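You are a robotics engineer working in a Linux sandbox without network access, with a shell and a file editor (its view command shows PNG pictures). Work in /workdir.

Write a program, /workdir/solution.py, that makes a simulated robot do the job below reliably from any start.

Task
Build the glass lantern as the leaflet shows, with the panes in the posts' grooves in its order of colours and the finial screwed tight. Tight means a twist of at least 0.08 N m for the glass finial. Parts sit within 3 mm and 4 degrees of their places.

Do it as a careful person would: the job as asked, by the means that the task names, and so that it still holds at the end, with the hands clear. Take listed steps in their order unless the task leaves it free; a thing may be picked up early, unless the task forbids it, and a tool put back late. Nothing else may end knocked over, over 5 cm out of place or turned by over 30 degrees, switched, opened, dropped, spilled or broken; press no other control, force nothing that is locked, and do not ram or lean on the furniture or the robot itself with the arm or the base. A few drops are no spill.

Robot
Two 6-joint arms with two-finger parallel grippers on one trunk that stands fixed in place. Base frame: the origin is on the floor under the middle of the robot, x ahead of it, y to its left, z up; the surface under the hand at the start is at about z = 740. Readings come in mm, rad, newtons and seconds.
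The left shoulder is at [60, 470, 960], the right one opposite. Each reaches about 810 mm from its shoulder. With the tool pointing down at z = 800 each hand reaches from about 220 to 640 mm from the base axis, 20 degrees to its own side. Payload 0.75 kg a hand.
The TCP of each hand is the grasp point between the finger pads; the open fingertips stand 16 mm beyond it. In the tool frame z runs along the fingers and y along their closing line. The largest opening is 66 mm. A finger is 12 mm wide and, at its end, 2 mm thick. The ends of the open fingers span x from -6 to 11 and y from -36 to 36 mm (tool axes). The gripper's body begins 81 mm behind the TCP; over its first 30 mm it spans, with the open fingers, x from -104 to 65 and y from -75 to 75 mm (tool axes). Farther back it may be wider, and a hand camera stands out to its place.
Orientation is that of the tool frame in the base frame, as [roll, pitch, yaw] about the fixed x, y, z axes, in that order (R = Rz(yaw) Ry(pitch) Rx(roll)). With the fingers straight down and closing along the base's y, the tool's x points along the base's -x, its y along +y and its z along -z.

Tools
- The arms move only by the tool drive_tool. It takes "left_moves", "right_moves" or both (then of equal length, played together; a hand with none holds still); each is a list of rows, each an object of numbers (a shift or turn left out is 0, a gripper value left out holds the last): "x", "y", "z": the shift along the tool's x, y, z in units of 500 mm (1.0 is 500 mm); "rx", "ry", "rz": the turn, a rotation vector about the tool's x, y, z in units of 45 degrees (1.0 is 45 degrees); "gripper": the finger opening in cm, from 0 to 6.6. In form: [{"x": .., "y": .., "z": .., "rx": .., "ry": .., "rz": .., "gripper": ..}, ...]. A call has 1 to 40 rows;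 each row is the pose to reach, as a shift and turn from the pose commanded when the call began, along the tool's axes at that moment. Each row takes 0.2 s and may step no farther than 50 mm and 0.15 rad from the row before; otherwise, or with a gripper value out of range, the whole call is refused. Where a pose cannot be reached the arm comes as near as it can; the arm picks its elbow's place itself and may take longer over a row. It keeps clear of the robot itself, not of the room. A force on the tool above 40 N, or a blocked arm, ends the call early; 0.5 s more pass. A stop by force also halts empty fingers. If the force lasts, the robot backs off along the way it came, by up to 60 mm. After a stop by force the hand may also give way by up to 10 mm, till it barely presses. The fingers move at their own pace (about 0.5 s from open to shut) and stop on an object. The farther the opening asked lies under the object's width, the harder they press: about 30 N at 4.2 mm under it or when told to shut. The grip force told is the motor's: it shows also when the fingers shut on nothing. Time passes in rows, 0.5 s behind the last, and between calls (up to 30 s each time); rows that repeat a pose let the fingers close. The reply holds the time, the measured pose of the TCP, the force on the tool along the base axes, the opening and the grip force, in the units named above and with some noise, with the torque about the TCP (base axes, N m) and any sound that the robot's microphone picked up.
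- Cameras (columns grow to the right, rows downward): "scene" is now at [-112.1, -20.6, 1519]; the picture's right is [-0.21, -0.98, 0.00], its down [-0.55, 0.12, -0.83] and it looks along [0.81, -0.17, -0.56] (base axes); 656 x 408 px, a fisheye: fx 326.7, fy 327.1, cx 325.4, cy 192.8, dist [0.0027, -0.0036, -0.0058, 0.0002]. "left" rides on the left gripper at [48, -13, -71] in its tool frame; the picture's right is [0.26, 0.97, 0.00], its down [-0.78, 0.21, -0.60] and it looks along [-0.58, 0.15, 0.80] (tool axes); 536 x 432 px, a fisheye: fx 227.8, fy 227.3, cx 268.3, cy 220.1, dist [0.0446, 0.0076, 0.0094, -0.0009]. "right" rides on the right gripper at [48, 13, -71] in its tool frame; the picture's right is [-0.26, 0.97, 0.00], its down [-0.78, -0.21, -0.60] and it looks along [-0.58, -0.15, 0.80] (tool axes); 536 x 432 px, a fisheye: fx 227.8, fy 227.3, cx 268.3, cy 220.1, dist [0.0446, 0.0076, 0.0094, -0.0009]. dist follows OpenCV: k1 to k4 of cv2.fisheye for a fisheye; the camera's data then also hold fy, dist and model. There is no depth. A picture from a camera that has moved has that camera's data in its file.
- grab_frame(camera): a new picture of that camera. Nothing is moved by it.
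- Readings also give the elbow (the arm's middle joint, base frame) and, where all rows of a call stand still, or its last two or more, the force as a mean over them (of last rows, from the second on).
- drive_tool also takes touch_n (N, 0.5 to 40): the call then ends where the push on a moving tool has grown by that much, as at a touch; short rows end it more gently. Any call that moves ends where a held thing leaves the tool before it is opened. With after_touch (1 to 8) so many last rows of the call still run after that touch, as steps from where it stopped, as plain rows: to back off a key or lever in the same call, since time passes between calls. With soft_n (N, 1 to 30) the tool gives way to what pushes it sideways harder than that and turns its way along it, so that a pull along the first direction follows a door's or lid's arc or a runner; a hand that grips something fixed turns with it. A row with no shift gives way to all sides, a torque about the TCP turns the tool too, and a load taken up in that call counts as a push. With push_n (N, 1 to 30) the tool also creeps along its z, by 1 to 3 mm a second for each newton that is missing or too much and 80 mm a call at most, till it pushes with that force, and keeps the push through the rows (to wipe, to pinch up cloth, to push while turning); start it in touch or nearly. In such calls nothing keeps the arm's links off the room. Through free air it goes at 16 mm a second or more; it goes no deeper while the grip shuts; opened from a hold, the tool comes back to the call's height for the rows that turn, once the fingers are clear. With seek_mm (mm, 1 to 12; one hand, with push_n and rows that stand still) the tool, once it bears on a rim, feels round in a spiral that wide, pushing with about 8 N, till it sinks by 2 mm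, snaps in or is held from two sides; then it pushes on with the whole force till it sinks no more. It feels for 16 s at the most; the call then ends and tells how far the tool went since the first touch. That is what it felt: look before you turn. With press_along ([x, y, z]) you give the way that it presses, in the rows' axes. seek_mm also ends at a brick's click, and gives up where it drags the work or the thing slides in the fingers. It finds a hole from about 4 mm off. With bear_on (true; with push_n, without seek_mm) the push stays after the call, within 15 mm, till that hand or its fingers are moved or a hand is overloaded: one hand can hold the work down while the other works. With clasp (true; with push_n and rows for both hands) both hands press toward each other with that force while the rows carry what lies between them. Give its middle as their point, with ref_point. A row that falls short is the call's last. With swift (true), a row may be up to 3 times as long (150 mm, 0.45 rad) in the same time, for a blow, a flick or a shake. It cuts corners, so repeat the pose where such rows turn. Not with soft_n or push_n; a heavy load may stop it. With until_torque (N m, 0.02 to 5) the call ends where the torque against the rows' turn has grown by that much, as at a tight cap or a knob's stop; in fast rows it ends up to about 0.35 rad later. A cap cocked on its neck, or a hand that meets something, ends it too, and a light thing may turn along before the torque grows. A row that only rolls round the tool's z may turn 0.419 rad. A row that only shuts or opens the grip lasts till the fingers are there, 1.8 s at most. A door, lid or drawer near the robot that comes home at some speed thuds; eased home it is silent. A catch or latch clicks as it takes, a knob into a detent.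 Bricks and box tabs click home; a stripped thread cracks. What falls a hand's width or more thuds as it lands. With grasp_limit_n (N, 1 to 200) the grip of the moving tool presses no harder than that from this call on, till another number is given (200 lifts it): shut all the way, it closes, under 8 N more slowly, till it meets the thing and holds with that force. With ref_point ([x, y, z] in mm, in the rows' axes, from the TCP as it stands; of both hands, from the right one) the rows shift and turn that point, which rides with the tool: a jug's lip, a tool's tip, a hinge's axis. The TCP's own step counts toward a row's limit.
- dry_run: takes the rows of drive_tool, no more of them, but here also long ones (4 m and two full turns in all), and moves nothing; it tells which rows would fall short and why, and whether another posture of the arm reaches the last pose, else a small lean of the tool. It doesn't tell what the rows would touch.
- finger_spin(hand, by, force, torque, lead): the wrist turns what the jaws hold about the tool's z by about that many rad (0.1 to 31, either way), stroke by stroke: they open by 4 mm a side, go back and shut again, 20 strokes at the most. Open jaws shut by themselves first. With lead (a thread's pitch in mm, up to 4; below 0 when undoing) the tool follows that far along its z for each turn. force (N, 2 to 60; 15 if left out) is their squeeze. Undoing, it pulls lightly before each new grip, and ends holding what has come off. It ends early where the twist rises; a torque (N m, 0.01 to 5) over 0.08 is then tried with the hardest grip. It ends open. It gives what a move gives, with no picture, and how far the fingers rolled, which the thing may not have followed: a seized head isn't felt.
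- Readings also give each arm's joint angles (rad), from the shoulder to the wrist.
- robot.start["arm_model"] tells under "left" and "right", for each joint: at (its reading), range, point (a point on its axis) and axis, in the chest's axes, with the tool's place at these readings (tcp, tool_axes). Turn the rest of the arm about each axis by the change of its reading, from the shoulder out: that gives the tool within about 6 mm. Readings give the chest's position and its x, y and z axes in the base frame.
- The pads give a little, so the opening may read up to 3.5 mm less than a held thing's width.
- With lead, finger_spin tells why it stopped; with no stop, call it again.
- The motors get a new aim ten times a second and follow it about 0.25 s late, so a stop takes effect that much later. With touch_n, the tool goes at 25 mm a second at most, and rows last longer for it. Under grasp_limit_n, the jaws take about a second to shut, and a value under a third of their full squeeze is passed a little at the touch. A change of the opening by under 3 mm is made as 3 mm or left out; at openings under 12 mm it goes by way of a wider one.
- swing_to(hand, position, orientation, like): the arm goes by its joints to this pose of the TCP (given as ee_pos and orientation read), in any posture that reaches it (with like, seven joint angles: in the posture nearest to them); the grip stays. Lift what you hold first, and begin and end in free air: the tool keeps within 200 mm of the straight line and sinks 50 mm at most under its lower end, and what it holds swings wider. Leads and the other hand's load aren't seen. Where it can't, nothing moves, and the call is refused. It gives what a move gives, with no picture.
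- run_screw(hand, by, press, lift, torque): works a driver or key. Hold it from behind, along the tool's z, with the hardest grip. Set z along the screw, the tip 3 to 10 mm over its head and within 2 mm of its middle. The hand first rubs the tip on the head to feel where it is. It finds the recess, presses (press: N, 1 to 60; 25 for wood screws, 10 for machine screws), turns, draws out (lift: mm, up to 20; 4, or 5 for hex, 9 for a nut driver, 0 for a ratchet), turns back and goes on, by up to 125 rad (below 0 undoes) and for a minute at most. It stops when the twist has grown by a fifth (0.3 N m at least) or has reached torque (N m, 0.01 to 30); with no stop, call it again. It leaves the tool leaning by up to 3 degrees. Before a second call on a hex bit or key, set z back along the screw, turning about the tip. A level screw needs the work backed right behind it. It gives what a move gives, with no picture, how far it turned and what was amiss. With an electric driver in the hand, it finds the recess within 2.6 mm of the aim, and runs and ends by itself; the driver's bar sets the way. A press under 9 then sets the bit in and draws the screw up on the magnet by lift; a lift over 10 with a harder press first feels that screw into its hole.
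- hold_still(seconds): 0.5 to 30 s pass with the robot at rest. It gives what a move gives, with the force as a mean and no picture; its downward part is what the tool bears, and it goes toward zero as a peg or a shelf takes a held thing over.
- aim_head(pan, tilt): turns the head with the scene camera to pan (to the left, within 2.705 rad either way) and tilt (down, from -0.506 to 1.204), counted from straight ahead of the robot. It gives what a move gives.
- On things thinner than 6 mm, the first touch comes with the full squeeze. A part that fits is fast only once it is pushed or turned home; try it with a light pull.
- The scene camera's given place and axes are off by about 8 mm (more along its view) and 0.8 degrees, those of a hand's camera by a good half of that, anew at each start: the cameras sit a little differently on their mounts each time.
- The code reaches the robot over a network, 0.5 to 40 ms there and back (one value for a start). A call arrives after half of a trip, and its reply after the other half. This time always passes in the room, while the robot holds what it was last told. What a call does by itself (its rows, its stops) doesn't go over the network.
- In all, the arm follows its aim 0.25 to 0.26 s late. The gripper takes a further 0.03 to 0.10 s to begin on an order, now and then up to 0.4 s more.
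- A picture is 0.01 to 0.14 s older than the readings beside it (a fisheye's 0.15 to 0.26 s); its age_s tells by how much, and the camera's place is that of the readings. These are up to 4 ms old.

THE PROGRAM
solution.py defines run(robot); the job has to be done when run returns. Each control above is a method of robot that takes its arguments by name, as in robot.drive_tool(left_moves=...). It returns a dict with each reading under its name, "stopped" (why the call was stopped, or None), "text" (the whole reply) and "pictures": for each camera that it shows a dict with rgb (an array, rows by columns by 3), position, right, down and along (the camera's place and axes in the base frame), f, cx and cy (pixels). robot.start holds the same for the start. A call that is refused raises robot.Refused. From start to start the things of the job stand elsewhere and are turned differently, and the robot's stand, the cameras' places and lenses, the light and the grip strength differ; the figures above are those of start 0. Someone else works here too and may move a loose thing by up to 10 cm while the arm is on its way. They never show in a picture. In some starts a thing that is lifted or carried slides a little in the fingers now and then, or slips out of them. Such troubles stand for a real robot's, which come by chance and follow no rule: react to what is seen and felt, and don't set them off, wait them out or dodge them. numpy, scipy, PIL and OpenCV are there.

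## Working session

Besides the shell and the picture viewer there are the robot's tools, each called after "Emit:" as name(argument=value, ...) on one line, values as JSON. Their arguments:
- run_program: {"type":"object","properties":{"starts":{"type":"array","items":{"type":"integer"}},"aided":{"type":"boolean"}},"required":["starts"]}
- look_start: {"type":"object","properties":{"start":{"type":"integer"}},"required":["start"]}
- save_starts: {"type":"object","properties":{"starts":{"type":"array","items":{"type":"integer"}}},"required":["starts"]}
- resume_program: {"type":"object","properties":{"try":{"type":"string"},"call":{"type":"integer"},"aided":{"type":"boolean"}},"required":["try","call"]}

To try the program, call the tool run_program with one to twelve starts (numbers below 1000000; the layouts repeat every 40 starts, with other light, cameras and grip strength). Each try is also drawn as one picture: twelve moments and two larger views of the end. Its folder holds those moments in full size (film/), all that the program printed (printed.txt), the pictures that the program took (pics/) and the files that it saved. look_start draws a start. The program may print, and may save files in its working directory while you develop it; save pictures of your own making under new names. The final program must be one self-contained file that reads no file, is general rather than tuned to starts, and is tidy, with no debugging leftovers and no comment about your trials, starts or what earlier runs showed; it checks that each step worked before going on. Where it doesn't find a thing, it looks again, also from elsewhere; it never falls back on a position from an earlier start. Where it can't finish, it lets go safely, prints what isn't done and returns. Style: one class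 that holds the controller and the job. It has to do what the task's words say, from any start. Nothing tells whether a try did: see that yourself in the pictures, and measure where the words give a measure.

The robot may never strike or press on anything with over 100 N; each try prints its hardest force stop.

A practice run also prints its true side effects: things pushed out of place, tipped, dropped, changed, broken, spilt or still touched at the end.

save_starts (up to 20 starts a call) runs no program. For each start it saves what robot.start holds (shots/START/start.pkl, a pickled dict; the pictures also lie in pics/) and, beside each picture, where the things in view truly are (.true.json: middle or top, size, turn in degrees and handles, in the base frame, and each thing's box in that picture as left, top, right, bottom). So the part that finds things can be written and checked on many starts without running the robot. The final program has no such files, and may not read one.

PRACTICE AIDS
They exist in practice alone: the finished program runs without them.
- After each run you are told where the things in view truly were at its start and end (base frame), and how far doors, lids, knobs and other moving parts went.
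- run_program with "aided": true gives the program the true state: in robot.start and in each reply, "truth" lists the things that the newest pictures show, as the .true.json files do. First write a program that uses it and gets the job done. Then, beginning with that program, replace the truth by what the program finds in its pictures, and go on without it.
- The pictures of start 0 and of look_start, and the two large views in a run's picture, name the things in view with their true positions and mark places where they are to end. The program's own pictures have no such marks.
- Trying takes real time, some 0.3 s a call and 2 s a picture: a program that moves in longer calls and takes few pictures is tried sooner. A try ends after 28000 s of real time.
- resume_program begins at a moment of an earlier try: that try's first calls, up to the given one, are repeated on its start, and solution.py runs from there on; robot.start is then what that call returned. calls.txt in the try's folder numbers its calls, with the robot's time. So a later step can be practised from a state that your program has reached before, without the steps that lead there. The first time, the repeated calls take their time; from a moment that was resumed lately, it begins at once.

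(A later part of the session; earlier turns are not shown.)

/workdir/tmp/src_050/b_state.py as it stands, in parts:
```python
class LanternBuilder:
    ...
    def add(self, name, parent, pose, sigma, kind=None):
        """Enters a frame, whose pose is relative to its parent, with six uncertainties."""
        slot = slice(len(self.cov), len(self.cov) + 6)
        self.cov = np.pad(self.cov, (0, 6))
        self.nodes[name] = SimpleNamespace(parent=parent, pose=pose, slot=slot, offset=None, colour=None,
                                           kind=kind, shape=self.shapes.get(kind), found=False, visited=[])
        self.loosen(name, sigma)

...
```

View /workdir/runs/059_start558/film.png

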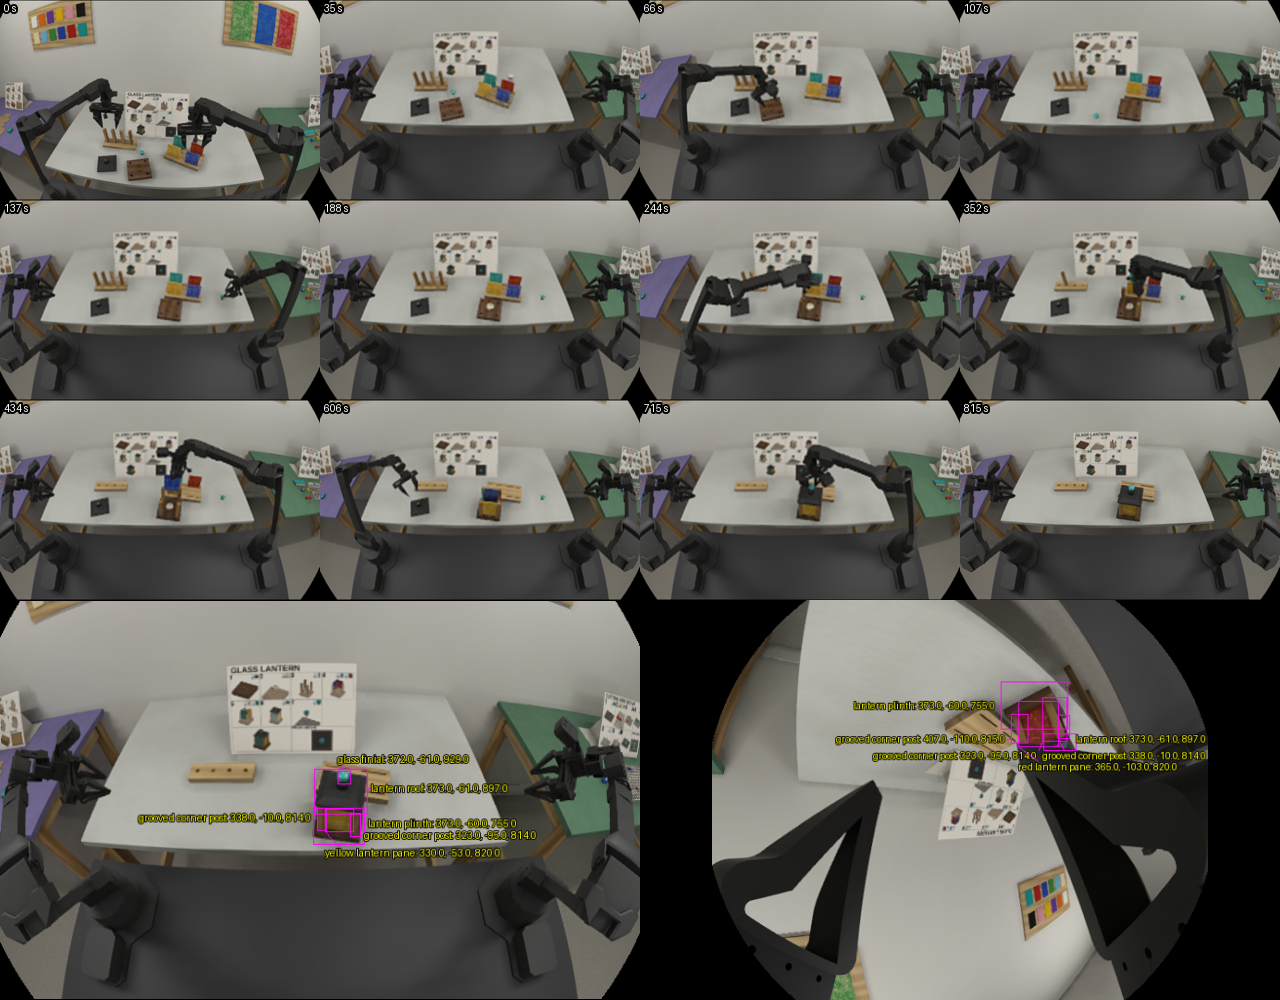

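View /workdir/runs/059_start566/film.png

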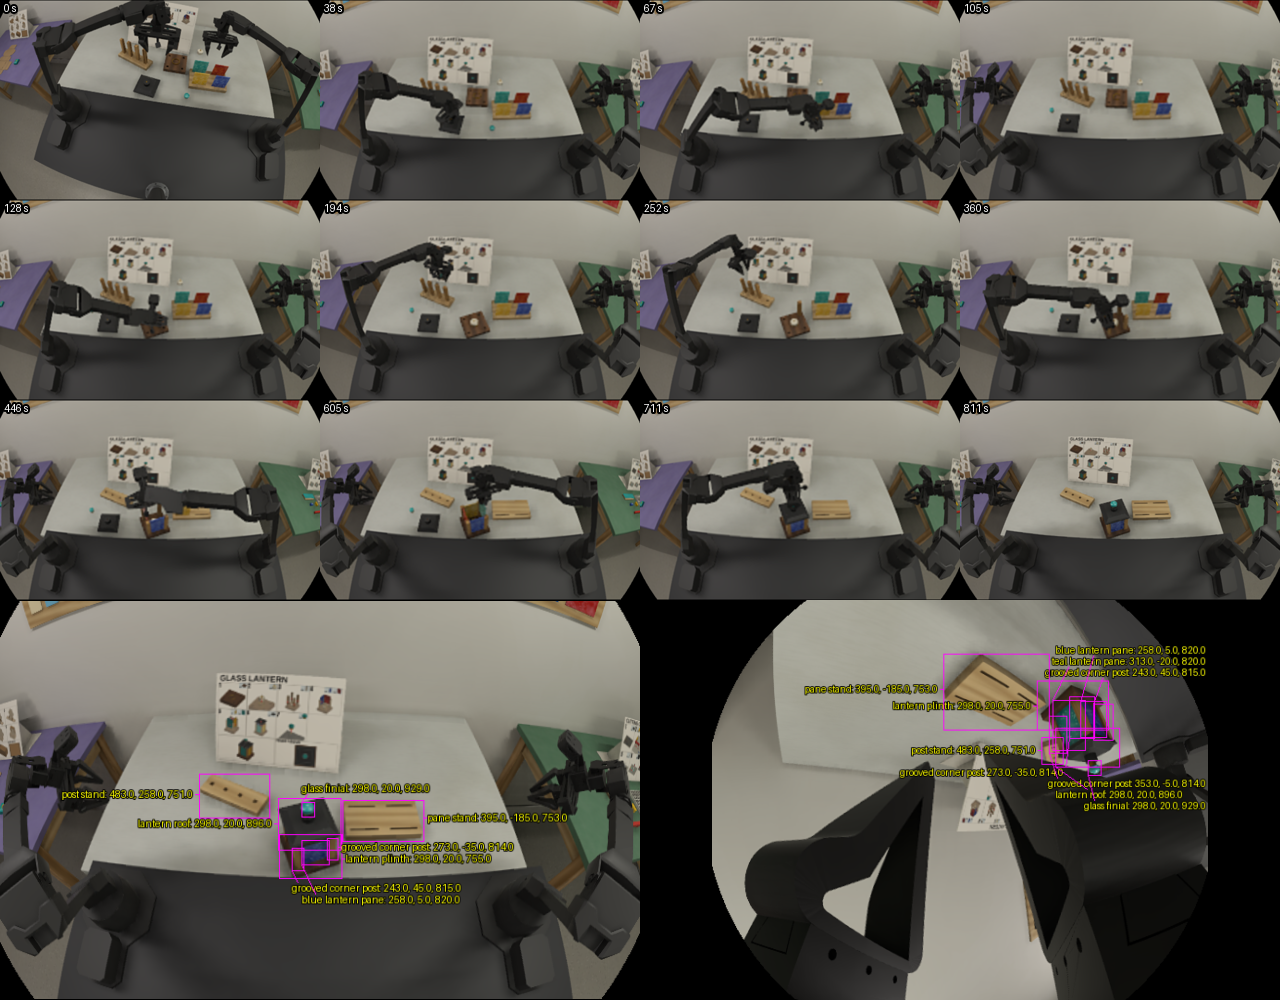

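```bash
cd /workdir; cat > tmp/chk59.py <<'E'
import numpy as np
R={
556:((300,25,-79),[(350,-9,814,101),(250,60,815,-81),(266,-25,814,10)],{'red':(258,17,820,-80),'blue':(307,-17,820,10)},(300,25,897,9),(300,25,929)),
557:((296,-12,101),[(245,22,814,-80),(262,-62,814,10),(346,-45,814,101)],{'teal':(253,-20,820,-79),'yellow':(304,-54,820,10)},(296,-11,896,-170),(296,-11,929)),
558:((373,-60,170),[(338,-10,814,-101),(323,-95,814,-11),(407,-110,815,78)],{'yellow':(330,-53,820,-100),'red':(365,-103,820,169)},(373,-61,897,-12),(372,-61,929)),
559:((366,-70,-110),[(340,-15,814,-110),(311,-96,814,-21),(393,-125,814,70)],{'yellow':(326,-55,820,-110),'red':(352,-110,820,-20)},(367,-70,896,70),(367,-70,929)),
560:((321,-12,1),[(365,-53,814,90),(277,30,815,-90),(279,-55,814,0)],{'yellow':(278,-13,820,-89),'red':(321,-54,820,-179)},(321,-12,896,180),(321,-12,929)),
561:((312,39,22),[(256,63,814,-70),(288,-17,814,21),(368,16,814,112)],{'teal':(273,23,820,-68),'yellow':(328,-1,820,-158)},(312,39,896,21),(312,39,929)),
562:((354,-46,-96),[(392,-93,814,83),(315,1,814,-98),(307,-84,814,-7),(401,-7,814,173)],{'yellow':(311,-42,820,-96),'red':(349,-88,820,173)},(354,-46,896,-97),(354,-46,929)),
563:((291,-12,-91),[(333,-55,814,88),(248,32,814,-92),(247,-54,814,-2)],{'teal':(289,-54,820,178),'blue':(248,-11,820,-91)},(291,-11,896,-92),(291,-11,929)),
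564:((324,-28,28),[(265,-10,814,-64),(342,30,814,-154),(305,-86,814,27),(382,-46,814,116)],{'teal':(343,-66,820,-153),'red':(303,9,820,-153),'blue':(285,-48,820,-63)},(323,-28,896,117),(323,-28,929)),
565:((300,-31,-171),[(250,4,814,-81),(264,-81,814,7),(349,-67,814,98)],{'yellow':(257,-38,820,-81),'red':(306,-74,820,-171)},(300,-31,896,8),(300,-31,929)),
566:((298,20,-159),[(243,45,815,-72),(273,-35,814,20),(353,-5,814,109)],{'teal':(313,-20,820,-160),'blue':(258,5,820,-70)},(298,20,896,-71),(298,20,929)),
567:((323,-75,90),[(280,-31,814,-91),(280,-117,814,-1),(366,-118,814,90)],{'teal':(323,-118,820,179),'blue':(280,-74,820,-91)},(323,-74,896,-90),(323,-74,929)),
}
A=("teal","yellow","red","blue")
w=lambda a,p:(a+p/2)%p-p/2
for s,(pl,posts,panes,roof,fin) in R.items():
    t=np.radians(pl[2]);M=np.array([[np.cos(t),np.sin(t)],[-np.sin(t),np.cos(t)]])
    loc=lambda p:M@(np.array(p[:2])-pl[:2])
    d=[];a=[]
    for p in posts:
        l=loc(p);d.append(np.linalg.norm([*(np.abs(l)-43),p[2]-814.5]))
        a.append(abs(w(p[3]-pl[2]-(np.degrees(np.arctan2(*np.sign(l)[::-1]))+135),360)))
    k=set()
    for c,p in panes.items():
        l=loc(p);q=round(np.arctan2(l[1],l[0])/(np.pi/2));k.add((q-A.index(c))%4)
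        d.append(np.linalg.norm([*(l-43*np.array([np.cos(q*np.pi/2),np.sin(q*np.pi/2)])),p[2]-820.5]));a.append(abs(w(p[3]-pl[2],90)))
    d+= [np.linalg.norm(loc(roof)),np.linalg.norm(loc(fin))];a.append(abs(w(roof[3]-pl[2],90)))
    print(s,'worst mm %.1f'%max(d),'worst deg %.0f'%max(a),'order ok',len(k)==1)
E
python tmp/chk59.py; for s in 556 558 566; do echo == $s; grep -n "until_torque" runs/059_start$s/calls.txt | cut -c1-260 | tail -5; done; tail -12 runs/059_start556/calls.txt | cut -c1-220
```

```text
556 worst mm 1.3 worst deg 2 order ok True
557 worst mm 1.2 worst deg 1 order ok True
558 worst mm 1.4 worst deg 2 order ok True
559 worst mm 1.4 worst deg 1 order ok True
560 worst mm 1.4 worst deg 1 order ok True
561 worst mm 1.0 worst deg 2 order ok True
562 worst mm 1.0 worst deg 2 order ok True
563 worst mm 1.7 worst deg 1 order ok True
564 worst mm 1.4 worst deg 2 order ok True
565 worst mm 1.2 worst deg 2 order ok True
566 worst mm 0.8 worst deg 3 order ok True
567 worst mm 1.1 worst deg 1 order ok True
== 556
== 558
== 566
392 644.4 s drive_tool
393 647.5 s drive_tool
394 647.5 s grab_frame
395 649.0 s drive_tool
396 649.9 s drive_tool
397 651.1 s drive_tool
398 652.4 s drive_tool
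399 654.3 s drive_tool
400 654.3 s grab_frame
401 655.9 s drive_tool
402 657.4 s drive_tool
403 662.8 s drive_tool
```

```bash
cd /workdir; cmp solution.py tmp/final_058.py && cmp solution.py runs/059_start567/solution.py && echo same; grep -nE "open\(|imwrite|pickle|truth|\.save|import os|start [0-9]|TODO|debug" solution.py; grep -n "print(" solution.py; grep -c "^class " solution.py; awk 'length>120' solution.py | wc -l; sed -n 1894,1930p solution.py
```

```text
same
1914:                print(f"Setback: {trouble}")
1926:        print("Not done: " + ", ".join(missing) if missing else "The lantern is built.")
2
16
            self.recover()

    def step(self):
        """Takes the next part and does with it what is planned."""
        plan = self.held or self.next_plan()
        if plan is None:
            raise Setback("the next part is out of reach")
        if not self.held:
            self.take_hold(plan)
        plan.finish(plan)

    def persist(self, action):
        """Does something, and tries again after setbacks.  Tells whether it got done."""
        for attempt in range(6):
            try:
                if attempt:
                    self.recover(anew=attempt > 1)
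                action()
                return True
            except (Setback, self.robot.Refused, np.linalg.LinAlgError) as trouble:
                print(f"Setback: {trouble}")
        return False

    def build(self):
        self.enter_parts()
        going = self.persist(self.unfold) and self.persist(self.survey)
        for _ in range(50):
            if going and "finial" not in self.seated:
                going = self.persist(self.step)
        self.persist(self.put_back)
        self.persist(self.clear_hands)
        missing = [n for n in ("tea light", *POSTS, *PANES, "roof", "finial") if n not in self.seated]
        print("Not done: " + ", ".join(missing) if missing else "The lantern is built.")


def run(robot):
    LanternBuilder(robot).build()
```

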